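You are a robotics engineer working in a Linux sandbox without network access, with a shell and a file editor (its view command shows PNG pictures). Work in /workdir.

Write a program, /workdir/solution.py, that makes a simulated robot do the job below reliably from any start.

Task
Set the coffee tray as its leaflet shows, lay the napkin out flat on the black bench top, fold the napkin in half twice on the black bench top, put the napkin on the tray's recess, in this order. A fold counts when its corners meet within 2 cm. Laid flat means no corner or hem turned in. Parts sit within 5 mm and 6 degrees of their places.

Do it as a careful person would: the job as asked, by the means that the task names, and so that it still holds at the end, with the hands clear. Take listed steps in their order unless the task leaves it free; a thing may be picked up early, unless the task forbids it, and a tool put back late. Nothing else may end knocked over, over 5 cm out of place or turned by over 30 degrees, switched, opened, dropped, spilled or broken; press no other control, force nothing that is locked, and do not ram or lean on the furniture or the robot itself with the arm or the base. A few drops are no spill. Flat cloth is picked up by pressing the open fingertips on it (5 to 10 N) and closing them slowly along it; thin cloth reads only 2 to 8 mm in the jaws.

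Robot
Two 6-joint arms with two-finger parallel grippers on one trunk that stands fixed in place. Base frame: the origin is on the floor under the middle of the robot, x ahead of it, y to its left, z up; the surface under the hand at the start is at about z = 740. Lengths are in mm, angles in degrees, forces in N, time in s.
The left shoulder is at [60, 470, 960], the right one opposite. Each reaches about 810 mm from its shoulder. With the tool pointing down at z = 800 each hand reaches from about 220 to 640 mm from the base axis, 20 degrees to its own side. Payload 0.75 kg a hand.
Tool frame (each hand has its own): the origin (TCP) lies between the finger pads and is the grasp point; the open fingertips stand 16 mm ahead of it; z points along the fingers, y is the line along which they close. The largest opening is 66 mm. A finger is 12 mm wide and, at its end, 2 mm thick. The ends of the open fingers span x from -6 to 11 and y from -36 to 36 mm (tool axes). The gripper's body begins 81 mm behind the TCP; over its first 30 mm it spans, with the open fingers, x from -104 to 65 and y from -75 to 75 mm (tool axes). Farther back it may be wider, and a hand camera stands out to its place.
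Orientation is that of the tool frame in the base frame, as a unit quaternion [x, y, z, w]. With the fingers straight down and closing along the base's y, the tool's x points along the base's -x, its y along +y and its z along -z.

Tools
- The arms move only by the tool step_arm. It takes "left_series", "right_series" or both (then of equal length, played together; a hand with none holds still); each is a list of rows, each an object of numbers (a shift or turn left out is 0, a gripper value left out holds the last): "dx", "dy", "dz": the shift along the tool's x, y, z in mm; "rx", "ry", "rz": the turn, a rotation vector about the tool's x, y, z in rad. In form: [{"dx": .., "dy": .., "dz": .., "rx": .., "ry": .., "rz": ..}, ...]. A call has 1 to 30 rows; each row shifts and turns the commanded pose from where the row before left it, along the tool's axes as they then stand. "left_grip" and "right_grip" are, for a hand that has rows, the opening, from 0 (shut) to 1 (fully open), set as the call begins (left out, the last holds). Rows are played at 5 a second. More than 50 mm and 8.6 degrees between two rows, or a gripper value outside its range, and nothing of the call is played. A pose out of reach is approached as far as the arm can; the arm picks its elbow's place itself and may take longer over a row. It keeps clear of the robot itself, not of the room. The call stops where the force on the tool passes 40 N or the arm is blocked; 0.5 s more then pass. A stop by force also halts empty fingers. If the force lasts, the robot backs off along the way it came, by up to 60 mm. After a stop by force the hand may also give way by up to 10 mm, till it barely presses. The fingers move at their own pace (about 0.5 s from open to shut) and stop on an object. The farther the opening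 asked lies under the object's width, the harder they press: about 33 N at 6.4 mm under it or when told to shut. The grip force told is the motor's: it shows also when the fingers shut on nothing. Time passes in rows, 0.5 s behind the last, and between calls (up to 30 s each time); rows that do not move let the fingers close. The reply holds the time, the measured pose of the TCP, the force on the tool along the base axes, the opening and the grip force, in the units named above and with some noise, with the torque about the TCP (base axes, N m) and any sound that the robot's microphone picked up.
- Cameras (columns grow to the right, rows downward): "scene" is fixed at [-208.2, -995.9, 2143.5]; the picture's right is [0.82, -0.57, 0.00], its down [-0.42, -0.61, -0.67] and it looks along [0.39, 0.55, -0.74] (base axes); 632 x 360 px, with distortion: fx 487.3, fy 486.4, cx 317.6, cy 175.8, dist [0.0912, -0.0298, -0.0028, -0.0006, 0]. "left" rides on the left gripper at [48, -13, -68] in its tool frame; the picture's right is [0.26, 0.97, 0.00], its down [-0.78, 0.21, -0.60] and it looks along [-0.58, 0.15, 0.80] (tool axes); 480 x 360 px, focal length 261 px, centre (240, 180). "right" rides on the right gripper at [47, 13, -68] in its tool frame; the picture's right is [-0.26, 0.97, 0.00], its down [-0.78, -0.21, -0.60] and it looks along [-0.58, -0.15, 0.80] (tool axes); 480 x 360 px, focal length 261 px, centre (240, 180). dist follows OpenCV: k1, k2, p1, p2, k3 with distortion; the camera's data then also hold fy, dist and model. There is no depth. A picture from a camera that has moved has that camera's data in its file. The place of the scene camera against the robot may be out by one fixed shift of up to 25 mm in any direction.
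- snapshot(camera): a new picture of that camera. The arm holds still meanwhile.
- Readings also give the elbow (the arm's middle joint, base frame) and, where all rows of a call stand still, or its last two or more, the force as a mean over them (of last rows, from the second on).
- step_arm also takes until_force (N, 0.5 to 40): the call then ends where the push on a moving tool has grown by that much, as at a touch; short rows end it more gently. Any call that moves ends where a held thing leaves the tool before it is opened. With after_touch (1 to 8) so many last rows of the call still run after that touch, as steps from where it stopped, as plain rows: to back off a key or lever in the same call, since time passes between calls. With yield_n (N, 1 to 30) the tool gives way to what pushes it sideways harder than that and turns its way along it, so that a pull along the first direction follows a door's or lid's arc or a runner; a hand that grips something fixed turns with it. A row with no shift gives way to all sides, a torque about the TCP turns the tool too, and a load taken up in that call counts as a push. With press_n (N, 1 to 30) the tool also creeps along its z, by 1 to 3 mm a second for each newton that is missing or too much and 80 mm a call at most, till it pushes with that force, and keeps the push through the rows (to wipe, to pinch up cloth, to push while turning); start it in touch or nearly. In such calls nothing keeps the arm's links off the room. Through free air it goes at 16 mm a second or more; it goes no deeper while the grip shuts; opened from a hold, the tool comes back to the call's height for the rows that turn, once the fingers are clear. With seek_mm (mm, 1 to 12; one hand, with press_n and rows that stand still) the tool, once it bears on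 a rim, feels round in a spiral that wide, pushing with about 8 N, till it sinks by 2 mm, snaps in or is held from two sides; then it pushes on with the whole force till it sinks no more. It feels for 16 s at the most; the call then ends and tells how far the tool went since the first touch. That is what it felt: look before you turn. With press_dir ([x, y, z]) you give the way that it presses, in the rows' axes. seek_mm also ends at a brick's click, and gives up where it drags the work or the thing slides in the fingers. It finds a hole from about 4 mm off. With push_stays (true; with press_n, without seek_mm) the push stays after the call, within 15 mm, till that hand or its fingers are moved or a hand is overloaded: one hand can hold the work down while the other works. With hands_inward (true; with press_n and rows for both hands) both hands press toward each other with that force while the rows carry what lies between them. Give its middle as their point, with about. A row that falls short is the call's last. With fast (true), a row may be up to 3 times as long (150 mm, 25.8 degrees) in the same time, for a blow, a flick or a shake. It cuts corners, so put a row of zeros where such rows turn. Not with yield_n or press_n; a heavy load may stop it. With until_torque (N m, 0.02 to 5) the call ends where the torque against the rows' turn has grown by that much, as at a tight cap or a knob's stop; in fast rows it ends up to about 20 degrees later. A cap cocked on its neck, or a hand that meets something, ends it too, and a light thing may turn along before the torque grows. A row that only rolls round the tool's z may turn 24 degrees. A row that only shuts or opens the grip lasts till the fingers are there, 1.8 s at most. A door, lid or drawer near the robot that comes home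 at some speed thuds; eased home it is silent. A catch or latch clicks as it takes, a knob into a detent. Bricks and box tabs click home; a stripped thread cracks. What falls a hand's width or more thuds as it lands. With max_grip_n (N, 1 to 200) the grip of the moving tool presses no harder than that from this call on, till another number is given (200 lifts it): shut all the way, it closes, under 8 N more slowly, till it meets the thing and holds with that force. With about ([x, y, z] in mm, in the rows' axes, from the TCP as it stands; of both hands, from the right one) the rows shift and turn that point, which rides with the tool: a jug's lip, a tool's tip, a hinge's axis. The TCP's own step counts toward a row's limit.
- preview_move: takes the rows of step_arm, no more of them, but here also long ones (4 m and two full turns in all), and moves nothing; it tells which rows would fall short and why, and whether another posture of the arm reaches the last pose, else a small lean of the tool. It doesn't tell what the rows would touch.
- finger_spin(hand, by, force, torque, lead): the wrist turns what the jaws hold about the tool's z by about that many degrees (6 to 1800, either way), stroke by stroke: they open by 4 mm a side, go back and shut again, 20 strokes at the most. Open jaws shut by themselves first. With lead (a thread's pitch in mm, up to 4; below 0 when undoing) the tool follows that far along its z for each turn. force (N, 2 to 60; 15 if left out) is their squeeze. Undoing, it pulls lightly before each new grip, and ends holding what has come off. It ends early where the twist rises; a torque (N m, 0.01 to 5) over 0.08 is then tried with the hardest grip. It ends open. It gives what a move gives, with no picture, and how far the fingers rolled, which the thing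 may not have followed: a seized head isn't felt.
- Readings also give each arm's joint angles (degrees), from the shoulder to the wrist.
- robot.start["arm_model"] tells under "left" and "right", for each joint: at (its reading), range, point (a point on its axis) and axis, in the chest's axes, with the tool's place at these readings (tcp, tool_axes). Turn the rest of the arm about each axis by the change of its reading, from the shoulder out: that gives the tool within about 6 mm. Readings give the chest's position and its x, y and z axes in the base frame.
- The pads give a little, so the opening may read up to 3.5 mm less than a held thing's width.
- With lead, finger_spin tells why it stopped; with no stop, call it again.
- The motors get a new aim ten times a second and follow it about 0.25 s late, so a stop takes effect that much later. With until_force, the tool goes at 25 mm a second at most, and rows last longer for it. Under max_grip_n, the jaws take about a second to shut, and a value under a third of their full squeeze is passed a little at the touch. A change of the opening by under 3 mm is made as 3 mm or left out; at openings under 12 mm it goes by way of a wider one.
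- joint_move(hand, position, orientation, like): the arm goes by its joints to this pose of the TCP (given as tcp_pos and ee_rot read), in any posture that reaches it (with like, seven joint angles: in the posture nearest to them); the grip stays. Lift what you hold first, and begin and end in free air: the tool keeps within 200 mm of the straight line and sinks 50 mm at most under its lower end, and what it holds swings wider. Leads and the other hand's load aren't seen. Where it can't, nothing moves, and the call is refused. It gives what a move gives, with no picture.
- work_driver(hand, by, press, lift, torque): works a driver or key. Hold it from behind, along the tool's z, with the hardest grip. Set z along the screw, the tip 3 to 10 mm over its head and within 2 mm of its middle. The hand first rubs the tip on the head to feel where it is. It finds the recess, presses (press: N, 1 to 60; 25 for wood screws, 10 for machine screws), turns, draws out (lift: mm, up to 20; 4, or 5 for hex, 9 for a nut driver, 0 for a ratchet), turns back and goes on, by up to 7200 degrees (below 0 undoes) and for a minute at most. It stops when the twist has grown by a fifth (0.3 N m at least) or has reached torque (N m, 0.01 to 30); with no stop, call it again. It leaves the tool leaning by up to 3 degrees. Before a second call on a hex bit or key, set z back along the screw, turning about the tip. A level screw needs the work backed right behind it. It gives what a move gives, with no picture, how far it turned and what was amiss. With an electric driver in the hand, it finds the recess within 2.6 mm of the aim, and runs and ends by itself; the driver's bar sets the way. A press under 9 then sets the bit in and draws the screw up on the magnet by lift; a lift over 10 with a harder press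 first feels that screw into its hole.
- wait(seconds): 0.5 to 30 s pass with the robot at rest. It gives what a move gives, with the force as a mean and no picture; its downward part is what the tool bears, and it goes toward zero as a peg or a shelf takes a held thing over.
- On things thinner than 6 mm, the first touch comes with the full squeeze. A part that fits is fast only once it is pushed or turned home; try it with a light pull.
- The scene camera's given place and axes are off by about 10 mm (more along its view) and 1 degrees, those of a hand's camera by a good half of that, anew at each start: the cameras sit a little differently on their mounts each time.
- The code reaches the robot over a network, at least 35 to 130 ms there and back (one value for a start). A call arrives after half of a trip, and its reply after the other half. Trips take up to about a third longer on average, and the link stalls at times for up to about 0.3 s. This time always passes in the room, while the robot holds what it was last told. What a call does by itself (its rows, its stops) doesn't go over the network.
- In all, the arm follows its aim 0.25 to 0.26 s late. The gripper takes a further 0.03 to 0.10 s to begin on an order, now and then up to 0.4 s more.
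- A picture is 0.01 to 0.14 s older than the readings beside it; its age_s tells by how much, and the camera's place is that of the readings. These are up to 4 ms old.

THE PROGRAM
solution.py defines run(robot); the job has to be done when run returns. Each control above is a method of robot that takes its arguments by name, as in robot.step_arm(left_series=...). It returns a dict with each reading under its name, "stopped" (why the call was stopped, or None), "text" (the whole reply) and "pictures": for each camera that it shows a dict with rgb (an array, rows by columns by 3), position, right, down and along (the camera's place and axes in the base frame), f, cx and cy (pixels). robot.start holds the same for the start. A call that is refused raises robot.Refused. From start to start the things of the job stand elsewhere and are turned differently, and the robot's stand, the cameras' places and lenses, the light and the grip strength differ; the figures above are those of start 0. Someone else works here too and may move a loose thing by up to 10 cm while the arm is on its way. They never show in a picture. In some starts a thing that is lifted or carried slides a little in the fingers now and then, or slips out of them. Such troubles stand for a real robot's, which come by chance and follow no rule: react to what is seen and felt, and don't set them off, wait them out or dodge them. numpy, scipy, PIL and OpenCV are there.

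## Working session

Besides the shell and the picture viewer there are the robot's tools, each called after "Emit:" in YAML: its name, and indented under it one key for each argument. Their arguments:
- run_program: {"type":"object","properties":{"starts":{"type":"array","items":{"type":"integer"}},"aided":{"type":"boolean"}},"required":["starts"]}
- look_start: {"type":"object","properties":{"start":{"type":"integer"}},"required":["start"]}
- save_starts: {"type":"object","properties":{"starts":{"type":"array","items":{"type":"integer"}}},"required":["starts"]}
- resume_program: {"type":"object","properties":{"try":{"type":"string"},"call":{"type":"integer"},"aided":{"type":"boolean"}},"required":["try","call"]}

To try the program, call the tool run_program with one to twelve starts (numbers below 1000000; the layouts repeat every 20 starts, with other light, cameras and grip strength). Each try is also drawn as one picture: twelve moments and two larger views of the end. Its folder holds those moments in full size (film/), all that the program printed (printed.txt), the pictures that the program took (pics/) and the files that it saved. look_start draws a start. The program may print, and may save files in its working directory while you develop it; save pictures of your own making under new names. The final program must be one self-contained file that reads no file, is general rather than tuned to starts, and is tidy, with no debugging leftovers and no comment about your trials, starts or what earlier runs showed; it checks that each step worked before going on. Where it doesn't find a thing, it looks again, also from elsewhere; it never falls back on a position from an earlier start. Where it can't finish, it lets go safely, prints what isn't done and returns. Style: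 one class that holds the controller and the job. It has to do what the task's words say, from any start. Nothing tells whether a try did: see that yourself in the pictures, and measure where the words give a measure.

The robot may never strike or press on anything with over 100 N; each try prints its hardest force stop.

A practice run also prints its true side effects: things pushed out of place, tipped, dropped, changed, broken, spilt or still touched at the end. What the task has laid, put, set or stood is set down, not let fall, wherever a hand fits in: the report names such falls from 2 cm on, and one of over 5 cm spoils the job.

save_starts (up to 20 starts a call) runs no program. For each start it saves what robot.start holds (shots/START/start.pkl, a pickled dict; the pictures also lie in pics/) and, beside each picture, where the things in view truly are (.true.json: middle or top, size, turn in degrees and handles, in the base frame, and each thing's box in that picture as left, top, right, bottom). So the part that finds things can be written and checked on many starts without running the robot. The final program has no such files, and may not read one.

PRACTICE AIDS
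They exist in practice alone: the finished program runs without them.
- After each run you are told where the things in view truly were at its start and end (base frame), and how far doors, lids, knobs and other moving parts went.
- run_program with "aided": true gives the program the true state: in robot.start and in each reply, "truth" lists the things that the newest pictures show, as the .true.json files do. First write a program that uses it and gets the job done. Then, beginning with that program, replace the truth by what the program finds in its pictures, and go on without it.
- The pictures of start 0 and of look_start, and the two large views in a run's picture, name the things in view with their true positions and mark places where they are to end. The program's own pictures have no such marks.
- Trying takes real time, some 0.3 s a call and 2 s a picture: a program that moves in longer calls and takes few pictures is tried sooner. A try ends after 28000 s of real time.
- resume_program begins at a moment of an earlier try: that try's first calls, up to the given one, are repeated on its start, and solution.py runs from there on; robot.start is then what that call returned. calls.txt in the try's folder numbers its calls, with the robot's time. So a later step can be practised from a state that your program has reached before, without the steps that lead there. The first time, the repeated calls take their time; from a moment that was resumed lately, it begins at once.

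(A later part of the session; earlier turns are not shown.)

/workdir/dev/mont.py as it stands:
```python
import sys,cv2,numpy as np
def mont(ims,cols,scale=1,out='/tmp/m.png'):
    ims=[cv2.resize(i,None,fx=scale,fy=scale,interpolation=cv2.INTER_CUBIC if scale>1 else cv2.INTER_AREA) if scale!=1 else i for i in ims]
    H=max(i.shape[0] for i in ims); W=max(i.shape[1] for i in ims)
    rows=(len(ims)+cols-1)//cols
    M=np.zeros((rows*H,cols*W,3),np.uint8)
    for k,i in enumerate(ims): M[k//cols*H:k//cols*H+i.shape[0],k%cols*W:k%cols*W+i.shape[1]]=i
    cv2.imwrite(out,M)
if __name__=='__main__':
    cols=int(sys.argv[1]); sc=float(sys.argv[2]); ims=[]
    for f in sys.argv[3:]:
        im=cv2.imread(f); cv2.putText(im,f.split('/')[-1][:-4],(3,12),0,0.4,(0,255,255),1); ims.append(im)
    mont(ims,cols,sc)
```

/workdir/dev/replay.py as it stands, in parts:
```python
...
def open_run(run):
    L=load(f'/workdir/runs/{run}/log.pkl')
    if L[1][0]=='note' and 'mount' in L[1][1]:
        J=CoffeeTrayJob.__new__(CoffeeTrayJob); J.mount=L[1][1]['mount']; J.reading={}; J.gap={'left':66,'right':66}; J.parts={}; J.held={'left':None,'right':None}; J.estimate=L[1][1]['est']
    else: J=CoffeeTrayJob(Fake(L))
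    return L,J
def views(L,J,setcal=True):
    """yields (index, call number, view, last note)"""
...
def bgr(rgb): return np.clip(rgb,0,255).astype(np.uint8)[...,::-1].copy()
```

Emit:
run_program:
  starts: [0,1,2,11,13,5]
  aided: true

```text
start 0: the program crashed; ended at 495 s after 263 calls; force stops 0; side effects: none; picture: runs/033_start0/film.png
truly, at the start (base frame, mm): small water glass middle [610.0, -238.0, 776.0], turned -57.0 degrees; brass candle dish middle [503.0, -238.0, 746.0], turned -80.0 degrees; mini pumpkin middle [724.0, -266.0, 763.0], turned -94.0 degrees; red sugar pot middle [415.0, -242.0, 759.0], turned -90.0 degrees; little cream jug middle [333.0, -235.0, 766.0], turned -163.0 degrees; little saucer middle [381.0, -321.0, 748.0], turned -96.0 degrees; green coffee cup middle [298.0, -318.0, 765.0], turned -84.0 degrees; wooden sugar lid middle [482.0, -319.0, 753.0], turned -84.0 degrees; night light candle middle [590.0, -313.0, 751.0], turned -112.0 degrees; napkin middle [500.0, 206.0, 757.0], its own corners [[496.0, 313.0, 742.0], [491.0, 222.0, 740.0], [450.0, 119.0, 741.0], [461.0, 116.0, 743.0]], 21% lying open; black bench top top [545.0, 33.0, 740.0], turned 90.0 degrees; tray's recess top [391.0, -72.0, 748.0], turned -90.0 degrees; oak coffee tray middle [460.0, -72.0, 749.0], turned -90.0 degrees; raffia spool middle [395.0, -435.0, 754.0], turned -90.0 degrees; pin frog middle [315.0, -435.0, 750.0], turned -90.0 degrees; stem tape middle [475.0, -435.0, 749.0], turned -90.0 degrees
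truly, at the end (base frame, mm): small water glass middle [595.0, 1.0, 784.0], turned 32.0 degrees; brass candle dish middle [503.0, -238.0, 746.0], turned -80.0 degrees; mini pumpkin middle [724.0, -266.0, 763.0], turned -94.0 degrees; red sugar pot middle [415.0, -242.0, 759.0], turned -90.0 degrees; little cream jug middle [333.0, -235.0, 766.0], turned -163.0 degrees; little saucer middle [381.0, -321.0, 748.0], turned -96.0 degrees; green coffee cup middle [298.0, -318.0, 765.0], turned -84.0 degrees; wooden sugar lid middle [482.0, -319.0, 753.0], turned -84.0 degrees; night light candle middle [590.0, -313.0, 751.0], turned -112.0 degrees; napkin middle [500.0, 206.0, 757.0], its own corners [[496.0, 313.0, 742.0], [491.0, 222.0, 740.0], [450.0, 119.0, 741.0], [461.0, 116.0, 743.0]], 21% lying open; black bench top top [545.0, 33.0, 740.0], turned 90.0 degrees; tray's recess top [391.0, -72.0, 748.0], turned -90.0 degrees; votive middle [555.0, -430.0, 753.0], turned -90.0 degrees; stem tape middle [475.0, -435.0, 749.0], turned -90.0 degrees; raffia spool middle [395.0, -435.0, 754.0], turned -90.0 degrees; oak coffee tray middle [460.0, -72.0, 749.0], turned -90.0 degrees
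truly, parts that move: brown box right front ear turns from 90 (shut) to 0 (open) degrees: -0 at the start, -0 to -0 on the way, -0 at the end; brown box inner wall turns from 90 (shut) to 0 (open) degrees: -0 at the start, -0 to -0 on the way, -0 at the end; brown box left front ear turns from 90 (shut) to 0 (open) degrees: -0 at the start, -0 to -0 on the way, -0 at the end; brown box wall top turns from 90 (shut) to 0 (open) degrees: -0 at the start, -0 to -0 on the way, -0 at the end
Traceback (most recent call last):
  File "solution.py", line 1567, in run
    J.set_part(n); J.mark(n)
    ~~~~~~~~~~^^^
  File "solution.py", line 1233, in set_part
    raise self.Trouble("the %s could not be set" % name)
<run_path>.CoffeeTrayJob.Trouble: the glass could not be set

start 1: the program ran to its end; ended at 426 s after 237 calls; force stops 0; side effects: none; picture: runs/033_start1/film.png
truly, at the start (base frame, mm): small water glass middle [688.0, -274.0, 776.0], turned 17.0 degrees; brass candle dish middle [511.0, -239.0, 746.0], turned -103.0 degrees; mini pumpkin middle [604.0, -284.0, 763.0], turned -176.0 degrees; red sugar pot middle [408.0, -233.0, 759.0], turned -177.0 degrees; little cream jug middle [331.0, -224.0, 766.0], turned -93.0 degrees; little saucer middle [389.0, -319.0, 748.0], turned 1.0 degrees; green coffee cup middle [307.0, -320.0, 765.0], turned -90.0 degrees; wooden sugar lid middle [465.0, -320.0, 753.0], turned -90.0 degrees; night light candle middle [530.0, -308.0, 751.0], turned -99.0 degrees; napkin middle [443.0, 202.0, 761.0], its own corners [[493.0, 308.0, 741.0], [439.0, 227.0, 741.0], [359.0, 118.0, 741.0], [485.0, 200.0, 760.0]], 23% lying open; black bench top top [545.0, 33.0, 740.0], turned 90.0 degrees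; tray's recess top [391.0, -72.0, 748.0], turned -90.0 degrees; oak coffee tray middle [460.0, -72.0, 749.0], turned -90.0 degrees; raffia spool middle [395.0, -435.0, 754.0], turned -90.0 degrees; pin frog middle [315.0, -435.0, 750.0], turned -90.0 degrees; stem tape middle [475.0, -435.0, 749.0], turned -90.0 degrees
truly, at the end (base frame, mm): small water glass middle [592.0, 1.0, 784.0], turned 42.0 degrees; brass candle dish middle [591.0, -74.0, 754.0], turned -86.0 degrees; mini pumpkin middle [595.0, -145.0, 771.0], turned -163.0 degrees; red sugar pot middle [522.0, 0.0, 767.0], turned 103.0 degrees; little cream jug middle [522.0, -73.0, 774.0], turned -90.0 degrees; little saucer middle [522.0, -145.0, 756.0], turned 31.0 degrees; green coffee cup middle [522.0, -155.0, 778.0], turned -88.0 degrees; wooden sugar lid middle [522.0, 0.0, 792.0], turned -47.0 degrees; night light candle middle [592.0, -72.0, 763.0], turned -76.0 degrees; napkin middle [443.0, 202.0, 761.0], its own corners [[493.0, 308.0, 741.0], [439.0, 227.0, 741.0], [359.0, 118.0, 741.0], [485.0, 200.0, 760.0]], 23% lying open; black bench top top [545.0, 33.0, 740.0], turned 90.0 degrees; tray's recess top [390.0, -72.0, 748.0], turned -90.0 degrees; pin frog middle [315.0, -435.0, 750.0], turned -90.0 degrees; raffia spool middle [395.0, -435.0, 754.0], turned -90.0 degrees; brown box right front ear middle [317.0, -592.0, 741.0], turned to -0.0 degrees (shut 90.0, open 0.0); brown box inner wall middle [430.0, -532.0, 741.0], turned to -0.0 degrees (shut 90.0, open 0.0)
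truly, parts that move: brown box right front ear turns from 90 (shut) to 0 (open) degrees: -0 at the start, -0 to -0 on the way, -0 at the end; brown box inner wall turns from 90 (shut) to 0 (open) degrees: -0 at the start, -0 to -0 on the way, -0 at the end

start 2: the program crashed; ended at 842 s after 520 calls; force stops 0; side effects: none; picture: runs/033_start2/film.png
truly, at the start (base frame, mm): small water glass middle [723.0, -265.0, 776.0], turned 140.0 degrees; brass candle dish middle [681.0, -425.0, 746.0], turned 75.0 degrees; mini pumpkin middle [696.0, -350.0, 763.0], turned 99.0 degrees; red sugar pot middle [354.0, -461.0, 759.0], turned -77.0 degrees; little cream jug middle [536.0, -343.0, 766.0], turned 96.0 degrees; little saucer middle [430.0, -359.0, 748.0], turned 71.0 degrees; green coffee cup middle [300.0, -361.0, 765.0], turned -79.0 degrees; wooden sugar lid middle [494.0, -455.0, 753.0], turned -147.0 degrees; night light candle middle [602.0, -407.0, 751.0], turned 108.0 degrees; napkin middle [416.0, 140.0, 760.0], its own corners [[466.0, 237.0, 741.0], [413.0, 145.0, 741.0], [336.0, 71.0, 741.0], [308.0, 143.0, 741.0]], 22% lying open; black bench top top [545.0, -67.0, 740.0], turned 90.0 degrees; tray's recess top [391.0, -172.0, 748.0], turned -90.0 degrees; oak coffee tray middle [460.0, -172.0, 749.0], turned -90.0 degrees; pin frog middle [315.0, -535.0, 750.0], turned -90.0 degrees; raffia spool middle [395.0, -535.0, 754.0], turned -90.0 degrees; stem tape middle [475.0, -535.0, 749.0], turned -90.0 degrees
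truly, at the end (base frame, mm): small water glass middle [592.0, -98.0, 784.0], turned 152.0 degrees; brass candle dish middle [591.0, -173.0, 754.0], turned 50.0 degrees; mini pumpkin middle [595.0, -243.0, 771.0], turned 114.0 degrees; red sugar pot middle [523.0, -99.0, 767.0], turned -155.0 degrees; little cream jug middle [508.0, -256.0, 769.0], turned 96.0 degrees; little saucer middle [430.0, -359.0, 748.0], turned 71.0 degrees; green coffee cup middle [300.0, -361.0, 765.0], turned -79.0 degrees; wooden sugar lid middle [523.0, -99.0, 792.0], turned -122.0 degrees; night light candle middle [592.0, -173.0, 763.0], turned -180.0 degrees; napkin middle [416.0, 140.0, 760.0], its own corners [[466.0, 237.0, 741.0], [413.0, 145.0, 741.0], [336.0, 71.0, 741.0], [308.0, 143.0, 741.0]], 22% lying open; black bench top top [545.0, -67.0, 740.0], turned 90.0 degrees; tray's recess top [391.0, -172.0, 748.0], turned -90.0 degrees; votive middle [555.0, -530.0, 753.0], turned -90.0 degrees; stem tape middle [475.0, -535.0, 749.0], turned -90.0 degrees; oak coffee tray middle [460.0, -172.0, 749.0], turned -90.0 degrees; raffia spool middle [395.0, -535.0, 754.0], turned -90.0 degrees
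truly, parts that move: brown box inner wall turns from 90 (shut) to 0 (open) degrees: -0 at the start, -0 to -0 on the way, -0 at the end
Traceback (most recent call last):
  File "solution.py", line 1567, in run
    J.set_part(n); J.mark(n)
    ~~~~~~~~~~^^^
  File "solution.py", line 1233, in set_part
    raise self.Trouble("the %s could not be set" % name)
<run_path>.CoffeeTrayJob.Trouble: the jug could not be set

start 11: the program ran to its end; ended at 529 s after 290 calls; force stops 0; side effects: none; picture: runs/033_start11/film.png
truly, at the start (base frame, mm): small water glass middle [676.0, -197.0, 776.0], turned -16.0 degrees; brass candle dish middle [748.0, -299.0, 746.0], turned 82.0 degrees; mini pumpkin middle [646.0, -283.0, 763.0], turned 15.0 degrees; red sugar pot middle [425.0, -241.0, 759.0], turned -103.0 degrees; little cream jug middle [337.0, -238.0, 766.0], turned -3.0 degrees; little saucer middle [387.0, -320.0, 748.0], turned -90.0 degrees; green coffee cup middle [307.0, -320.0, 765.0], turned -90.0 degrees; wooden sugar lid middle [466.0, -327.0, 753.0], turned -95.0 degrees; night light candle middle [532.0, -295.0, 751.0], turned 102.0 degrees; napkin middle [461.0, 221.0, 756.0], its own corners [[462.0, 345.0, 745.0], [453.0, 248.0, 741.0], [408.0, 118.0, 741.0], [457.0, 208.0, 758.0]], 23% lying open; black bench top top [545.0, 33.0, 740.0], turned 90.0 degrees; tray's recess top [391.0, -72.0, 748.0], turned -90.0 degrees; oak coffee tray middle [460.0, -72.0, 749.0], turned -90.0 degrees; raffia spool middle [395.0, -435.0, 754.0], turned -90.0 degrees; stem tape middle [475.0, -435.0, 749.0], turned -90.0 degrees; pin frog middle [315.0, -435.0, 750.0], turned -90.0 degrees
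truly, at the end (base frame, mm): small water glass middle [593.0, 1.0, 784.0], turned -23.0 degrees; brass candle dish middle [593.0, -73.0, 754.0], turned 122.0 degrees; mini pumpkin middle [595.0, -143.0, 771.0], turned 57.0 degrees; red sugar pot middle [522.0, 1.0, 767.0], turned -91.0 degrees; little cream jug middle [522.0, -73.0, 774.0], turned -90.0 degrees; little saucer middle [523.0, -144.0, 756.0], turned -54.0 degrees; green coffee cup middle [522.0, -153.0, 778.0], turned -88.0 degrees; wooden sugar lid middle [523.0, 1.0, 792.0], turned 90.0 degrees; night light candle middle [594.0, -71.0, 763.0], turned 121.0 degrees; napkin middle [461.0, 221.0, 756.0], its own corners [[462.0, 345.0, 745.0], [453.0, 248.0, 741.0], [408.0, 118.0, 741.0], [457.0, 208.0, 758.0]], 23% lying open; black bench top top [545.0, 33.0, 740.0], turned 90.0 degrees; tray's recess top [391.0, -72.0, 748.0], turned -90.0 degrees; pin frog middle [315.0, -435.0, 750.0], turned -90.0 degrees; raffia spool middle [395.0, -435.0, 754.0], turned -90.0 degrees; brown box right front ear middle [317.0, -592.0, 741.0], turned to -0.0 degrees (shut 90.0, open 0.0); brown box inner wall middle [430.0, -532.0, 741.0], turned to -0.0 degrees (shut 90.0, open 0.0)
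truly, parts that move: brown box right front ear turns from 90 (shut) to 0 (open) degrees: -0 at the start, -0 to -0 on the way, -0 at the end; brown box inner wall turns from 90 (shut) to 0 (open) degrees: -0 at the start, -0 to -0 on the way, -0 at the end

start 13: the program crashed; ended at 553 s after 298 calls; force stops 0; side effects: none; picture: runs/033_start13/film.png
truly, at the start (base frame, mm): small water glass middle [597.0, -153.0, 776.0], turned -92.0 degrees; brass candle dish middle [509.0, -164.0, 746.0], turned -83.0 degrees; mini pumpkin middle [604.0, -225.0, 763.0], turned -86.0 degrees; red sugar pot middle [414.0, -143.0, 759.0], turned -74.0 degrees; little cream jug middle [334.0, -129.0, 766.0], turned 69.0 degrees; little saucer middle [387.0, -220.0, 748.0], turned -90.0 degrees; green coffee cup middle [300.0, -226.0, 765.0], turned 106.0 degrees; wooden sugar lid middle [471.0, -234.0, 753.0], turned 0.0 degrees; night light candle middle [682.0, -209.0, 751.0], turned 21.0 degrees; napkin middle [478.0, 300.0, 755.0], its own corners [[500.0, 413.0, 741.0], [460.0, 335.0, 741.0], [339.0, 251.0, 741.0], [481.0, 225.0, 745.0]], 26% lying open; black bench top top [545.0, 133.0, 740.0], turned 90.0 degrees; tray's recess top [391.0, 28.0, 748.0], turned -90.0 degrees; oak coffee tray middle [460.0, 28.0, 749.0], turned -90.0 degrees; pin frog middle [315.0, -335.0, 750.0], turned -90.0 degrees; raffia spool middle [395.0, -335.0, 754.0], turned -90.0 degrees; stem tape middle [475.0, -335.0, 749.0], turned -90.0 degrees
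truly, at the end (base frame, mm): small water glass middle [373.0, -26.0, 769.0], turned -158.0 degrees; brass candle dish middle [509.0, -164.0, 746.0], turned -83.0 degrees; mini pumpkin middle [604.0, -225.0, 763.0], turned -86.0 degrees; red sugar pot middle [414.0, -143.0, 759.0], turned -74.0 degrees; little cream jug middle [334.0, -129.0, 766.0], turned 69.0 degrees; little saucer middle [387.0, -220.0, 748.0], turned -90.0 degrees; green coffee cup middle [300.0, -226.0, 765.0], turned 106.0 degrees; wooden sugar lid middle [471.0, -234.0, 753.0], turned 0.0 degrees; night light candle middle [682.0, -209.0, 751.0], turned 21.0 degrees; napkin middle [478.0, 300.0, 755.0], its own corners [[500.0, 413.0, 741.0], [460.0, 335.0, 741.0], [339.0, 251.0, 741.0], [481.0, 225.0, 745.0]], 26% lying open; black bench top top [545.0, 133.0, 740.0], turned 90.0 degrees; tray's recess top [391.0, 28.0, 748.0], turned -90.0 degrees; stem tape middle [475.0, -335.0, 749.0], turned -90.0 degrees; raffia spool middle [395.0, -335.0, 754.0], turned -90.0 degrees; votive middle [555.0, -330.0, 753.0], turned -90.0 degrees; pin frog middle [315.0, -335.0, 750.0], turned -90.0 degrees
truly, parts that move: brown box right front ear turns from 90 (shut) to 0 (open) degrees: -0 at the start, -0 to -0 on the way, -0 at the end; brown box inner wall turns from 90 (shut) to 0 (open) degrees: -0 at the start, -0 to -0 on the way, -0 at the end
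Traceback (most recent call last):
  File "solution.py", line 1567, in run
    J.set_part(n); J.mark(n)
    ~~~~~~~~~~^^^
  File "solution.py", line 1233, in set_part
    raise self.Trouble("the %s could not be set" % name)
<run_path>.CoffeeTrayJob.Trouble: the glass could not be set

start 5: the program ran to its end; ended at 736 s after 410 calls; force stops 0; side effects: none; picture: runs/033_start5/film.png
truly, at the start (base frame, mm): small water glass middle [592.0, -371.0, 776.0], turned -83.0 degrees; brass candle dish middle [503.0, -337.0, 746.0], turned -104.0 degrees; mini pumpkin middle [707.0, -294.0, 763.0], turned 153.0 degrees; red sugar pot middle [420.0, -341.0, 759.0], turned -178.0 degrees; little cream jug middle [336.0, -332.0, 766.0], turned -57.0 degrees; little saucer middle [422.0, -421.0, 748.0], turned -30.0 degrees; green coffee cup middle [322.0, -438.0, 765.0], turned -36.0 degrees; wooden sugar lid middle [747.0, -380.0, 753.0], turned -152.0 degrees; night light candle middle [532.0, -440.0, 751.0], turned 93.0 degrees; napkin middle [428.0, 58.0, 759.0], its own corners [[449.0, 180.0, 742.0], [434.0, 80.0, 741.0], [342.0, -50.0, 741.0], [469.0, 58.0, 751.0]], 22% lying open; black bench top top [545.0, -67.0, 740.0], turned 90.0 degrees; tray's recess top [391.0, -172.0, 748.0], turned -90.0 degrees; oak coffee tray middle [460.0, -172.0, 749.0], turned -90.0 degrees; raffia spool middle [395.0, -535.0, 754.0], turned -90.0 degrees; pin frog middle [315.0, -535.0, 750.0], turned -90.0 degrees; stem tape middle [475.0, -535.0, 749.0], turned -90.0 degrees
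truly, at the end (base frame, mm): small water glass middle [590.0, -99.0, 784.0], turned -46.0 degrees; brass candle dish middle [591.0, -173.0, 754.0], turned -82.0 degrees; mini pumpkin middle [595.0, -244.0, 771.0], turned 161.0 degrees; red sugar pot middle [521.0, -98.0, 767.0], turned 176.0 degrees; little cream jug middle [520.0, -172.0, 774.0], turned -90.0 degrees; little saucer middle [523.0, -243.0, 756.0], turned 6.0 degrees; green coffee cup middle [521.0, -253.0, 778.0], turned -91.0 degrees; wooden sugar lid middle [521.0, -97.0, 792.0], turned -152.0 degrees; night light candle middle [593.0, -171.0, 763.0], turned 153.0 degrees; napkin middle [428.0, 58.0, 759.0], its own corners [[449.0, 180.0, 742.0], [434.0, 80.0, 741.0], [342.0, -50.0, 741.0], [469.0, 58.0, 751.0]], 22% lying open; black bench top top [545.0, -67.0, 740.0], turned 90.0 degrees; tray's recess top [390.0, -172.0, 748.0], turned -90.0 degrees; pin frog middle [315.0, -535.0, 750.0], turned -90.0 degrees; raffia spool middle [395.0, -535.0, 754.0], turned -90.0 degrees; stem tape middle [475.0, -535.0, 749.0], turned -90.0 degrees; brown box inner wall middle [430.0, -632.0, 741.0], turned to -0.0 degrees (shut 90.0, open 0.0)
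truly, parts that move: brown box inner wall turns from 90 (shut) to 0 (open) degrees: -0 at the start, -0 to -0 on the way, -0 at the end
```

```bash
cd /workdir/runs; for s in 0 13; do echo == $s; grep -v -E "calibrate|measure .* (5|10|15) |arch" 033_start$s/log.txt | cut -c1-200 | head -24; done
```

```text
== 0
 108.5 #49 CHECKPOINT survey call 49
 108.5 #49 MOVE glass right -96.0 -39.0 -30 lift 28 cost 33 [595.  -6. 748.]
 118.3 #52 measure glass 1 0.13+0.86 share 0.08/60 [3.41 6.83] None
 118.3 #52 !! OFF glass [ 35.9 -87.5   0. ] y t0
 133.9 #63 MOVE glass right 126.0 -39.0 84 lift 28 cost 35 [595.  -6. 748.]
 143.3 #66 measure glass 1 0.61+0.32 share 0.75/60 [-0.49  0.94] None
 150.2 #70 at [-0.65  0.74 -0.81] 4
 152.7 #72 gripped 43.2 19.3 [ 1.5  -0.21 -0.93]
 158.2 #74 in hand glass 0.88/43 [-0.31  0.17 -0.27] [-0.22  0.98] true [ 1.  -1.   0.3] y t1
 158.2 #74 tray (48, 49, array([-0.1, -0.5,  0.7,  0.3, -0.1, -0. ])) [ 0.2   0.33 -0.02]
 166.3 #79 over [-0.09 -0.45  9.48] 5
 168.8 #80 down [ 0.75 -0.31 -0.06] [-8.8, -8.1, 3.1]
 183.5 #87 measure glass 2 0.30+0.41 share 0.33/120 [ 4.48 -0.76] None
 183.5 #87 CHECK glass [ 4.48 -0.76] free [ 5.83 -1.5   1.36] [-0.47 -2.65] 0.38 0.0 true [2.5 0.2 0. ] y t0 [(139, 143), (134, 135)]
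 183.5 #87 MOVE glass right -150.0 -39.0 0 lift 20 cost 34 [596.  -6. 748.]
 191.1 #90 measure glass 1 0.64+0.04 share 0.78/60 [-2.11  0.39] None
 290.6 #148 STOPPED None ['row 10 (row 10: joint 2 at its end (1 is at the shoulder); short by 13.0 mm and 5.0 degrees)']
 291.6 #150 STOPPED None ['row 1 (row 1: joint 2 at its end (1 is at the shoulder); short by 8.0 mm and 4.0 degrees)']
 332.0 #171 STOPPED None ['row 10 (row 10: joint 2 at its end (1 is at the shoulder); short by 13.0 mm and 7.0 degrees)']
 371.4 #192 STOPPED None ['row 5 (row 5: joint 2 at its end (1 is at the shoulder); short by 8.0 mm and 3.0 degrees)']
 403.9 #211 STOPPED None ['row 11 (row 11: joint 2 at its end (1 is at the shoulder); short by 7.0 mm and 4.0 degrees)']
 404.9 #213 STOPPED None ['row 1 (row 1: joint 2 at its end (1 is at the shoulder); short by 6.0 mm and 5.0 degrees)']
 431.1 #225 STOPPED None ['row 10 (row 10: joint 2 at its end (1 is at the shoulder); short by 14.0 mm and 7.0 degrees)']
 431.1 #226 !! OFF glass [271. 348.   8.] y t0
== 13
 118.4 #51 CHECKPOINT survey call 51
 118.4 #51 MOVE glass right 54.0 15.0 6 lift 28 cost 28 [362.  28. 748.]
 128.5 #54 measure glass 1 0.48+0.73 share 0.85/60 [0.12 0.77] None
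 136.6 #59 at [ 0.05 -1.29 -2.16] 5
 139.2 #61 gripped 43.6 17.6 [-1.01  0.5  -0.09]
 144.2 #63 in hand glass 0.89/37 [-0.48 -0.39 -0.77] [0.12 0.27] true [ 0.2 -0.7 -0.7] y t1
 144.2 #63 tray (42, 45, array([-0.2, -0.4, -0.1, -0. , -0. , -0. ])) [0.07 0.27 0.01]
 146.1 #64 over [-0.18  0.18 11.55] 1
 148.8 #65 down [0.55 1.09 0.83] [-0.9, 0.1, 7.2]
 151.8 #67 MOVE glass left -54.0 21.0 18 lift 20 cost 14 [594. 101. 748.]
 162.3 #71 measure glass 1 0.70+0.00 share 1.00/60 [ 0.69 -1.24] None
 210.2 #102 STOPPED None ['row 6 (row 6: joint 2 at its end (1 is at the shoulder); short by 19.0 mm and 6.0 degrees)']
 246.8 #123 STOPPED None ['row 8 (row 8: joint 2 at its end (1 is at the shoulder); short by 19.0 mm and 7.0 degrees)']
 307.2 #156 STOPPED None ['row 9 (row 9: joint 2 at its end (1 is at the shoulder); short by 30.0 mm and 6.0 degrees)']
 316.2 #163 STOPPED None ['row 9 (row 9: joint 2 at its end (1 is at the shoulder); short by 5.0 mm and 2.0 degrees)']
 317.2 #165 STOPPED None ['row 1 (row 1: joint 2 at its end (1 is at the shoulder); short by 7.0 mm and 3.0 degrees)']
 357.3 #186 STOPPED None ['row 9 (row 9: joint 2 at its end (1 is at the shoulder); short by 12.0 mm and 7.0 degrees)']
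 386.0 #199 STOPPED None ['row 11 (row 11: joint 2 at its end (1 is at the shoulder); short by 12.0 mm and 2.0 degrees)']
 394.9 #206 STOPPED None ['row 9 (row 9: joint 2 at its end (1 is at the shoulder); short by 7.0 mm and 3.0 degrees)']
 395.9 #208 STOPPED None ['row 1 (row 1: joint 2 at its end (1 is at the shoulder); short by 9.0 mm and 3.0 degrees)']
 418.8 #221 STOPPED None ['row 5 (row 5: joint 2 at its end (1 is at the shoulder); short by 9.0 mm and 2.0 degrees)']
 427.9 #228 STOPPED None ['row 10 (row 10: joint 2 at its end (1 is at the shoulder); short by 5.0 mm and 3.0 degrees)']
 428.9 #230 STOPPED None ['row 1 (row 1: joint 2 at its end (1 is at the shoulder); short by 5.0 mm and 3.0 degrees)']
 454.6 #242 STOPPED None ['row 8 (row 8: joint 2 at its end (1 is at the shoulder); short by 14.0 mm and 7.0 degrees)']
```

```bash
cd /workdir/runs; for s in 2 5; do echo == $s; grep -E "MOVE|LOST|OFF|CHECK |STOPPED|seek" 033_start$s/log.txt | cut -c1-170 | head -42; done
```

```text
== 2
 107.4 #50 MOVE glass right 18.0 30.0 12 lift 28 cost 30 [ 595. -104.  748.]
 144.8 #73 CHECK glass [0.44 1.21] free [-0.77  0.39  0.85] [-0.35  0.54] 0.73 0.0 true [-0.5  1.2  0. ] y t0 [(130, 133), (152, 153)]
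 144.8 #73 MOVE pumpkin right 18.0 18.0 24 lift 28 cost 30 [ 362. -176.  748.]
 179.9 #90 MOVE dish right 126.0 -21.0 -120 lift 68 cost 40 [ 432. -226.  748.]
 189.3 #93 !! OFF dish [77.5  2.5  0. ] y t0
 202.8 #104 MOVE dish right 156.0 -39.0 -102 lift 68 cost 69 [ 431. -225.  748.]
 242.8 #123 MOVE dish right -24.0 9.0 84 lift 20 cost 15 [ 594. -177.  748.]
 277.8 #144 CHECK dish [-1.37 -1.56] free [-1.66 -1.59  0.3 ] [0.44 1.19] 0.69 0.0 true [-1.5 -1.   0. ] y t0 [(146, 147), (160, 161)]
 277.8 #144 MOVE candle right -12.0 9.0 72 lift 30 cost 13 [ 594. -177.  750.]
 319.1 #170 CHECK candle [ 1.13 -0.64] free [-0.54 -1.08  3.32] [0.14 0.62] 0.92 0.0 true [-0.5 -1.   2. ] y t0 [(146, 147), (161, 161)]
 319.1 #170 MOVE pumpkin right 48.0 0.0 4 lift 20 cost 5 [ 593. -249.  748.]
 355.3 #192 CHECK pumpkin [1.74 0.7 ] free [1.42 0.56 0.74] [-0.   -0.01] 0.73 1.4 true [2.5 0.8 0. ] y2 t0 [(114, 116), (114, 114)]
 355.3 #192 MOVE pot right 90.0 3.0 -78 lift 28 cost 12 [ 523. -104.  748.]
 388.1 #211 CHECK pot [1.28 0.73] free [0.6  0.3  1.25] [-0.63 -0.11] 0.76 0.0 true [1.3 1.2 0. ] y t0 [(62, 62), (85, 86)]
 388.1 #211 MOVE lid right 0.0 3.0 24 lift 67 cost 9 [ 523. -103.  779.]
 427.2 #235 CHECK lid [-0.   -0.23] free [-2.   -1.17  4.47] [-5.74  6.51] 0.68 0.0 true [-0.7  0.2 -1. ] y t9 [(85, 86), (84, 85)]
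 427.2 #235 MOVE lid right 24.0 3.0 0 lift 20 cost 9 [ 523. -103.  779.]
 433.1 #238 !! OFF lid [-0.7  0.4 -1. ] y t9
 458.0 #256 CHECK lid [1.31 0.4 ] free [1.26 0.08 0.36] [-1.83 -1.05] 0.76 0.0 true [1.3 0.2 0. ] y t0 [(86, 87), (82, 84)]
 458.0 #256 MOVE jug right -84.0 0.0 175 lift 28 cost 14 [ 523. -176.  748.]
 483.5 #268 STOPPED stopped in row 21 (right hand): the held thing left the tool; the commanded pose is now the measured one []
 483.5 #268 LOST {'left': 66.0, 'right': 0.0} stopped in row 21 (right hand): the held thing left the tool; the commanded pose is now the measured one
 524.5 #301 !! OFF pumpkin [ 4.5  4.8 -2. ] y-11 t9
 565.9 #331 !! OFF pumpkin [ 4.5  4.8 -2. ] y-11 t9
 609.7 #361 !! OFF pumpkin [ 4.5  4.8 -2. ] y-11 t9
 651.0 #390 STOPPED None ['row 7 (row 7: joint 2 at its end (1 is at the shoulder); short by 10.0 mm and 3.0 degrees)']
 651.0 #391 !! OFF pumpkin [ 4.5  4.8 -2. ] y-11 t9
 683.3 #411 STOPPED None ['row 10 (row 10: joint 2 at its end (1 is at the shoulder); short by 6.0 mm and 3.0 degrees)']
 698.5 #423 !! OFF pumpkin [ 4.5  4.8 -2. ] y-11 t9
 713.9 #432 STOPPED None ['row 7 (row 7: joint 2 at its end (1 is at the shoulder); short by 8.0 mm and 3.0 degrees)']
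 742.5 #453 STOPPED None ['row 9 (row 9: joint 2 at its end (1 is at the shoulder); short by 7.0 mm and 3.0 degrees)']
 764.5 #465 STOPPED None ['row 10 (row 10: joint 2 at its end (1 is at the shoulder); short by 11.0 mm and 5.0 degrees)']
 779.6 #476 STOPPED None ['row 10 (row 10: joint 2 at its end (1 is at the shoulder); short by 4.0 mm and 2.0 degrees)']
 811.7 #497 STOPPED None ['row 9 (row 9: joint 2 at its end (1 is at the shoulder); short by 6.0 mm and 3.0 degrees)']
 826.4 #508 STOPPED None ['row 8 (row 8: joint 2 at its end (1 is at the shoulder); short by 20.0 mm and 7.0 degrees)']
 842.2 #519 STOPPED None ['row 11 (row 11: joint 2 at its end (1 is at the shoulder); short by 9.0 mm and 4.0 degrees)']
== 5
 102.6 #49 MOVE glass right 12.0 18.0 24 lift 28 cost 14 [589. -99. 748.]
 110.1 #52 !! OFF glass [ 89.9 -14.8  -0. ] y t0
 137.9 #73 !! OFF glass [ 344.4 -312.7   -8. ] y t0
 137.9 #73 MOVE glass right 54.0 18.0 -18 lift 20 cost 13 [589. -99. 748.]
 149.9 #76 !! OFF glass [ 344.4 -312.7   -8. ] y t0
 297.8 #166 STOPPED None ['row 8 (row 8: joint 2 at its end (1 is at the shoulder); short by 8.0 mm and 3.0 degrees)']
 337.1 #187 STOPPED None ['row 10 (row 10: joint 2 at its end (1 is at the shoulder); short by 9.0 mm and 5.0 degrees)']
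 375.4 #208 STOPPED None ['row 8 (row 8: joint 2 at its end (1 is at the shoulder); short by 10.0 mm and 3.0 degrees)']
 391.9 #220 MOVE glass right -6.0 18.0 42 lift 60 cost 15 [589. -99. 748.]
 441.9 #247 CHECK glass [-1.02 -0.48] free [-1.56 -1.08  0.22] [-0.44  0.3 ] 0.73 0.0 true [-1.5 -0.8  0. ] y t0 [(147, 148), (145, 147)]
 441.9 #247 MOVE dish right 36.0 9.0 24 lift 28 cost 16 [ 589. -173.  748.]
 479.6 #269 CHECK dish [1.04 0.04] free [ 0.87 -0.01  0.02] [-0.23  1.44] 0.79 0.0 true [ 1.5 -0.   0. ] y t0 [(157, 158), (139, 140)]
 479.6 #269 MOVE candle right 0.0 9.0 60 lift 30 cost 13 [ 588. -172.  750.]
 519.3 #291 CHECK candle [2.19 0.48] free [0.52 0.62 3.11] [ 0.57 -0.13] 0.97 0.0 true [0.5 1.  2. ] y t0 [(160, 160), (143, 143)]
 519.3 #291 MOVE pumpkin right 12.0 24.0 10 lift 28 cost 23 [ 588. -245.  748.]
 554.0 #311 CHECK pumpkin [3.02 1.41] free [2.89 1.39 0.4 ] [ 0.   -0.01] 0.82 -2.0 true [3.5 0.8 0. ] y-1 t0 [(114, 119), (71, 73)]
 554.0 #311 MOVE pot right 18.0 3.0 -6 lift 28 cost 9 [ 518. -100.  748.]
 587.2 #330 CHECK pot [0.64 0.3 ] free [-0.33  0.66  1.29] [0.69 0.7 ] 0.82 0.0 true [0.3 0.2 0. ] y t0 [(73, 78), (80, 81)]
 587.2 #330 MOVE lid right 168.0 -33.0 0 lift 91 cost 30 [517. -99. 779.]
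 626.4 #349 CHECK lid [0.16 2.12] free [ 0.22  2.11 -0.21] [-0.19  0.23] 0.83 0.0 true [0.3 2.2 0. ] y t0 [(93, 101), (85, 85)]
 626.4 #349 MOVE jug right 96.0 0.0 -33 lift 28 cost 10 [ 517. -172.  748.]
 661.5 #368 CHECK jug [-1.23  0.31] free [-0.8   0.05  0.43] [-0.36 -0.66] 0.96 -0.0 true [-0.7 -0.   0. ] y0 t0 [(56, 59), (67, 69)]
 661.5 #368 MOVE saucer right 6.0 9.0 36 lift 28 cost 14 [ 517. -245.  748.]
 695.4 #387 CHECK saucer [1.75 1.55] free [1.8  1.52 0.71] [-0.39 -0.89] 0.96 0.0 true [2.3 1.8 0. ] y t0 [(52, 53), (43, 44)]
 695.4 #387 MOVE cup right 6.0 0.0 -55 lift 41 cost 11 [ 517. -245.  753.]
 730.6 #407 CHECK cup [0.22 0.1 ] free [0.28 0.34 2.36] [ 0.04 -0.79] 0.90 -2.0 true [0.4 0.3 0. ] y-1 t0 [(45, 47), (38, 38)]
```

```bash
cd /workdir; python3 - <<'E'
import sys; sys.path.insert(0,'dev')
from replay import *
L,J=open_run('033_start5')
print([ (j['range']) for j in L[0][2]['arm_model']['right']['joints']] if 'joints' in L[0][2]['arm_model']['right'] else L[0][2]['arm_model']['right'].keys())
n=0;prev=None
for name,kw,r in L:
    if name in('note','start'): continue
    n+=1
    if 'right_joint angles' in r:
        if any('out of reach' in k for k in r): print(n,prev,r['right_joint angles'],len(kw['right_series']),r['right_tcp_pos'])
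        prev=r['right_joint angles']
E
grep -h -A7 "MOVE pumpkin" runs/033_start{1,5,11}/log.txt | grep -E "MOVE|in hand|over|down|gripped|measure" | cut -c1-150;  grep -h "measure glass" runs/033_start5/log.txt | cut -c1-100
```

```text
dict_keys(['at', 'range', 'point', 'axis', 'slides', 'tcp', 'tool_axes'])
166 [8.4, 48.9, 0.0, 36.1, 20.1, 97.2, 79.5] [30.6, 69.0, 0.0, 25.9, -26.6, 97.5, 98.5] 15 [586.2, -261.7, 811.8]
187 [14.0, 31.0, 0.0, 68.3, -23.8, 79.8, -88.2] [-8.4, 69.4, 0.0, 28.8, 29.5, 102.8, -110.9] 16 [598.8, -453.3, 805.7]
208 [8.4, 49.2, 0.0, 35.2, 19.8, 99.2, 75.1] [31.3, 69.2, 0.0, 26.6, -27.4, 94.9, 96.1] 15 [590.5, -254.5, 806.5]
 223.1 #115 MOVE pumpkin right 24.0 12.0 15 lift 28 cost 12 [ 589. -151.  748.]
 228.3 #118 measure pumpkin 1 0.53+0.77 share 0.55/60 [ 1.15 -0.2 ] -122.0
 234.7 #122 gripped 49.0 16.6 [ 0.1   0.08 -0.09]
 238.0 #124 in hand pumpkin 0.92/49 [ 2.01  0.01 -3.38] [ 0. -0.] true [-0.8 -0.9  0.2] y0 t1
 244.2 #128 over [ 0.69 -0.15 10.3 ] 4
 246.6 #129 down [1.58 0.67 2.58] [-8.6, -4.2, 7.5]
 519.3 #291 MOVE pumpkin right 12.0 24.0 10 lift 28 cost 23 [ 588. -245.  748.]
 525.2 #294 measure pumpkin 1 0.41+0.73 share 0.55/60 [ 0.71 -0.53] 27.0
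 535.0 #300 gripped 49.6 17.2 [-0.    0.32  0.09]
 538.5 #302 in hand pumpkin 0.80/51 [ 2.59  1.04 -3.13] [-0.01 -0.01] true [ 0.1  0.6 -0.5] y0 t1
 541.9 #304 over [ 0.3  -0.36  9.78] 2
 544.4 #305 down [ 0.65 -0.16  1.65] [-4.3, -1.8, 10.7]
 153.3 #72 MOVE pumpkin right 18.0 12.0 36 lift 28 cost 26 [363. -74. 748.]
 162.2 #75 measure pumpkin 1 0.52+0.72 share 0.57/60 [ 0.41 -1.56] 69.0
 172.6 #82 gripped 49.0 17.9 [-0.71  0.08 -2.2 ]
 178.2 #84 in hand pumpkin 0.77/48 [ 1.4  0.2 -0.9] [-0. -0.] true [ 0.  -0.5 -0.7] y1 t0
 181.4 #86 over [-0.14 -0.12 11.93] 2
 184.1 #87 down [-0.18 -0.07  1.1 ] [0.9, 0.1, 7.5]
 259.5 #131 MOVE pumpkin right 48.0 15.0 4 lift 20 cost 13 [ 595. -148.  748.]
 265.6 #134 measure pumpkin 1 0.42+0.64 share 0.87/60 [0.48 1.22] 33.0
 273.1 #139 gripped 48.6 17.9 [ 0.1 -0.2 -0.3]
 277.5 #141 in hand pumpkin 0.78/49 [ 1.38  0.59 -3.32] [ 0.   -0.01] true [-0.8 -0.7 -0.5] y-1 t1
 282.6 #144 over [-0.26 -0.61  8.58] 3
 285.0 #145 down [0.96 1.73 2.62] [-14.7, -7.8, 7.5]
 293.7 #151 MOVE pumpkin right 42.0 15.0 4 lift 20 cost 16 [ 595. -148.  748.]
 298.0 #154 measure pumpkin 1 0.42+0.73 share 0.57/60 [-0.11 -0.73] 33.0
 304.2 #158 gripped 49.6 17.9 [-0.01 -0.41 -1.78]
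 306.2 #160 in hand pumpkin 0.84/49 [ 1.64  0.56 -3.35] [ 0.   -0.01] true [-0.7 -1.1  0.3] y2 t1
 315.3 #166 over [0.09 0.42 8.63] 6
 317.7 #167 down [0.23 1.03 2.65] [-1.1, -1.1, 6.9]
 102.6 #49 measure glass 5 0.60+0.67 share 0.70/180 [ 0.18 -0.38] None
 110.1 #52 measure glass 1 0.02+0.84 share 0.05/60 [-5.32  6.55] None
 123.0 #63 measure glass 5 0.30+0.81 share 0.15/60 [0.58 0.56] None
 137.9 #73 measure glass 10 0.26+0.74 share 0.27/30 [-0.94  0.03] None
 149.9 #76 measure glass 1 0.14+0.25 share 0.23/60 [-2.89  6.2 ] None
 162.6 #87 measure glass 5 0.10+0.93 share 0.07/180 [-0.74  0.15] None
 177.3 #97 measure glass 10 0.07+0.95 share 0.03/377 [-0.06  4.87] None
 194.1 #107 measure glass 15 0.06+0.95 share 0.03/550 [-2.41  2.11] None
 214.6 #117 measure glass 5 0.29+0.79 share 0.17/60 [-0.11 -0.01] None
 229.5 #127 measure glass 10 0.09+0.95 share 0.03/233 [-0.58  0.54] None
 247.0 #137 measure glass 15 0.15+0.86 share 0.11/74 [ 0.2  -0.27] None
 265.8 #147 measure glass 5 0.25+0.84 share 0.16/45 [1.5  2.09] None
 280.8 #157 measure glass 10 0.25+0.84 share 0.16/43 [1.5  2.02] None
 297.8 #167 measure glass 15 0.26+0.83 share 0.10/58 [1.27 1.57] None
 321.2 #178 measure glass 5 0.27+0.83 share 0.13/109 [-0.27  0.29] None
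 337.1 #188 measure glass 10 0.15+0.91 share 0.05/150 [1.32 0.07] None
 355.6 #199 measure glass 15 0.12+0.91 share 0.06/159 [2.45 0.06] None
 375.4 #209 measure glass 5 0.36+0.72 share 0.42/113 [0.15 0.49] None
 391.9 #220 measure glass 10 0.43+0.66 share 0.52/265 [0.06 0.27] None
 401.5 #223 measure glass 1 0.50+0.37 share 0.73/60 [-0.44 -0.33] None
 441.9 #247 measure glass 2 0.57+0.50 share 0.72/120 [-1.02 -0.48] None
```

```bash
cd /workdir; python3 - <<'E'
import sys; sys.path.insert(0,'dev')
from replay import *
ims=[]
L,J=open_run('033_start2')
for i,n,v,note in views(L,J):
    if 269<n<274 or 278<n<281: 
        im=bgr(v.raw); cv2.putText(im,'s2 '+str(n),(3,14),0,.5,(0,255,255)); ims.append(im)
L,J=open_run('033_start5')
for i,n,v,note in views(L,J):
    if 59<n<64 or 69<n<74: 
        im=bgr(v.raw); cv2.putText(im,'s5 '+str(n),(3,14),0,.5,(0,255,255)); ims.append(im)
mont(ims,3,0.8)
E
```

```text
(no output)
```

View /tmp/m.png

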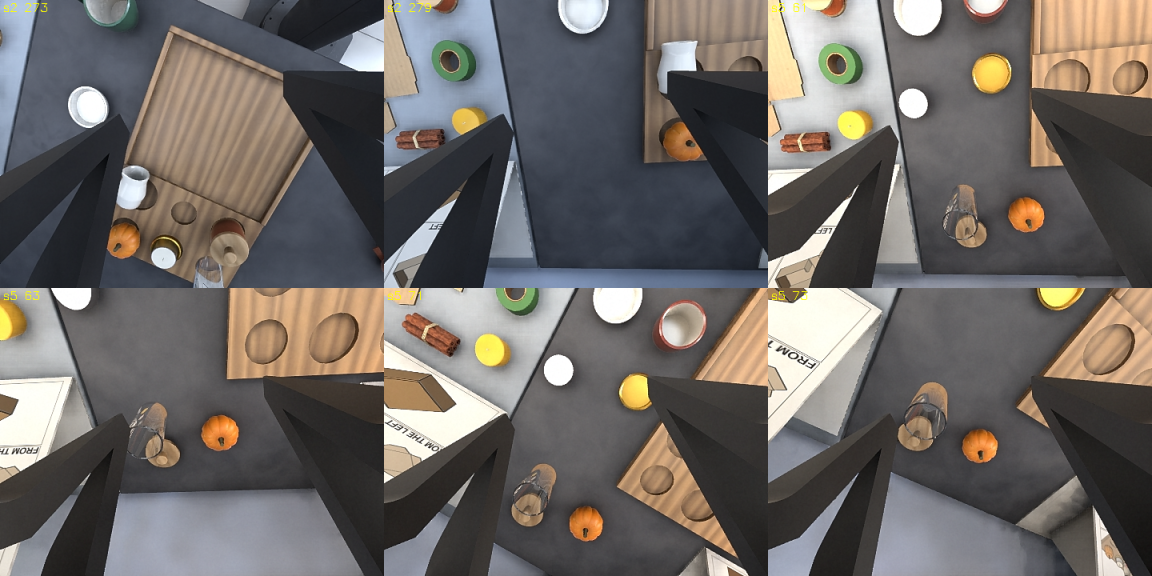

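```bash
cd /workdir; python3 - <<'E'
import sys; sys.path.insert(0,'dev')
from replay import *
L,J=open_run('033_start2')
n=0
for name,kw,r in L:
    if name in('note','start'): continue
    n+=1
    if 265<=n<=270:
        print(n,name,len(kw.get('right_series',[])),r.get('time_s'),r.get('right_tcp_pos'),r.get('right_finger_gap'),r.get('right_ft_force'),r['stopped'],[ (k,v) for k,v in r.items() if 'sound' in k or 'heard' in k])
        if n==268: print(r['text'][:900]); print([(t['name'],t['centre'],t.get('yaw'),t.get('tilt')) for t in r['truth'] if 'jug' in t['name'] or 'pump' in t['name']])
E
grep -h "in hand" runs/033_start*/log.txt | grep -v pumpkin | awk '{$1="";$2="";$3="";$4="";print}' | sort | cut -c1-110
```

```text
265 step_arm 4 476.0 [536.7, -346.1, 772.7] 55.1 [-5.1, -1.2, -2.5] None []
266 step_arm 1 477.5 [538.6, -345.3, 773.6] 39.8 [7.1, 1.9, -0.7] None []
267 step_arm 1 478.3 [538.6, -345.3, 773.6] 39.8 [5.4, 0.5, -0.3] None []
268 step_arm 30 483.5 [532.6, -241.8, 801.7] 0.0 [-3.7, -1.6, -0.4] stopped in row 21 (right hand): the held thing left the tool; the commanded pose is now the measured one []
time_s: 483.5
left_tcp_pos: [263.1, 439.2, 1020.6]
left_ee_rot: [-0.019, 0.999, -0.02, -0.024]
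left_ft_force: [0.6, 0.0, 0.0]
left_ft_torque: [-0.01, 0.0, 0.0]
left_finger_gap: 66.0
left_gripper_force: 0.1
left_joint angles: [6.0, -27.2, 0.0, 123.7, 2.7, 86.0, 7.9]
left_elbow: [-24.0, 479.0, 1253.9]
right_tcp_pos: [532.6, -241.8, 801.7]
right_ee_rot: [-0.133, 0.991, 0.018, 0.01]
right_ft_force: [-3.7, -1.6, -0.4]
right_ft_torque: [0.12, -0.21, -0.04]
right_finger_gap: 0.0
right_gripper_force: 0.1
right_joint angles: [25.1, 43.8, 0.0, 72.8, 1.8, 61.8, 8.9]
right_elbow: [286.9, -363.9, 1134.9]
right joints allow a turn about the tool's z of: [160.0, -180.0]
chest position: [-0.1, 0.0, 959.8]
chest axes: [[1.0, 0.0, 0.0], [0.0, 1.0, 0.0], [0.0, 0.0, 1.0]]
stopped in row 21 (right hand): the held thing left the tool; the commanded pose is now the measured one
[('mini pumpkin', [597.0, -240.0, 774.0], 115.0, 9), ('little cream jug', [557.0, -248.0, 784.0], 128.0, 21)]
269 step_arm 1 484.3 [532.6, -241.8, 801.7] 0.0 [-3.8, -1.4, 0.1] None []
270 step_arm 7 486.2 [537.2, -239.6, 871.8] 0.0 [0.8, 0.4, -3.9] None []
    candle 0.80/40 [-0.44 0.4 0.39] [ 0.87 -0.62] true [-1. 0.6 -0.5] y t1
    candle 0.90/39 [ 0.17 -0.45 -1.65] [-0.11 -0.01] true [-0.2 -1.4 -0.5] y t1
    candle 0.90/40 [-0.75 -0.57 -0.33] [ 0.45 -0.15] true [ 0.3 -0.1 -0.1] y t1
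    candle 0.93/40 [-0.51 0.16 -0.2 ] [ 0.28 -0.46] true [ 0.1 0.3 -0.9] y t1
    cup 0.88/40 [-0.55 0.38 -1.42] [ 0.25 -0.36] true [ 0.3 1.5 -0.9] y1 t1
    cup 0.90/40 [ 0.57 -0.09 -1.86] [0.22 0.05] true [-0.6 -0.9 -0.7] y2 t1
    cup 0.97/39 [ 1.22 0.4 -1.45] [-0.35 0.26] true [ 0.7 1.8 -0.4] y-1 t0
    dish 0.60/40 [-0.06 0.33 0.03] [ 1.4 -0.89] true [-0.9 -0.2 -0.5] y t1
    dish 0.86/44 [-1.12 -0.68 -0.46] [ 0.01 -0.18] true [ 0.6 -0.5 0.2] y t1
    dish 0.87/45 [-0.47 0.36 0.89] [ 0.39 -0.53] true [-1.6 -0.6 -0.8] y t1
    dish 0.87/46 [-1.29 -0.86 0.62] [ 0.42 -0.3 ] true [ 0.8 0.3 -0.2] y t1
    dish 0.96/48 [-0.63 -0.59 0.33] [-0.31 0.42] true [ 0.6 -0.3 -0.7] y t1
    glass 0.46/37 [ 0.77 -0.21 -0.97] [-0.01 0.97] true [-0.4 -0.6 -0.2] y t0
    glass 0.88/43 [-0.31 0.17 -0.27] [-0.22 0.98] true [ 1. -1. 0.3] y t1
    glass 0.89/36 [-1.45 0.17 1.06] [ 0.33 -0.73] true [-0.4 0.5 -0.7] y t0
    glass 0.89/37 [-0.48 -0.39 -0.77] [0.12 0.27] true [ 0.2 -0.7 -0.7] y t1
    glass 0.93/42 [ 0.33 -0.23 0.06] [-0.19 -0.75] true [-0.6 0.1 -0.1] y t1
    glass 0.98/41 [-0.41 0.12 0.18] [ 1.05 -0.38] true [-0.2 -1.5 -0.4] y t1
    jug 0.77/30 [-0.5 -0.39 -1.09] [0.67 0.13] true [ 0.4 -1.2 -0.8] y-1 t2
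    jug 0.79/29 [-0.15 -0.36 1.65] [-1.92 1.73] true [-1.5 -0.7 -0.9] y0 t1
    jug 0.87/31 [-0.51 0.13 -0.77] [ 0.15 -0.37] true [-0.6 -0.3 -0. ] y0 t1
    lid 0.75/36 [-1.15 -0.51 0.95] [ 1.32 -2.75] true [ 1. 0.1 -0.5] y t1
    lid 0.85/33 [-2.77 -0.25 1.15] [ 1.8 -3.72] true [ 1.3 1.1 -0.6] y t1
    lid 0.91/33 [1.21 0.42 0.85] [0.41 1.45] true [ 1.7 -1.1 -0.1] y t1
    lid 0.92/37 [ 0.25 -0.18 -0.24] [ 3.11 -3.59] true [ 0. -0. 0.4] y t2
    lid 0.94/31 [-0.55 -0.04 0.63] [ 1.08 -1.87] true [ 0.6 -0.7 -0.5] y t1
    pot 0.76/37 [ 0.03 0.36 -1.64] [-0.05 -0.17] true [ 0.1 0.6 -0.3] y t0
    pot 0.89/38 [-0.06 -0.19 -1.76] [-0.23 -0.1 ] true [0.4 0. 0.5] y t1
    pot 0.93/40 [-0.36 -0.41 -0.56] [0.04 0.23] true [ 0.4 -1. -1.3] y t1
    pot 0.95/39 [ 0.38 0.47 -0.45] [-0.29 -0.46] true [-0.5 -0.1 -0.8] y t1
    saucer 0.79/48 [-0.49 -0.2 -0.03] [ 0.75 -0.92] true [ 1.6 -0.1 -0.4] y t1
    saucer 0.85/47 [-0.03 0.48 0.65] [ 1.02 -1.63] true [-0.2 0.8 -0.8] y t1
    saucer 0.85/47 [0.43 0.69 0.81] [ 1.83 -2.29] true [-0.3 0.6 -0.5] y t1
```

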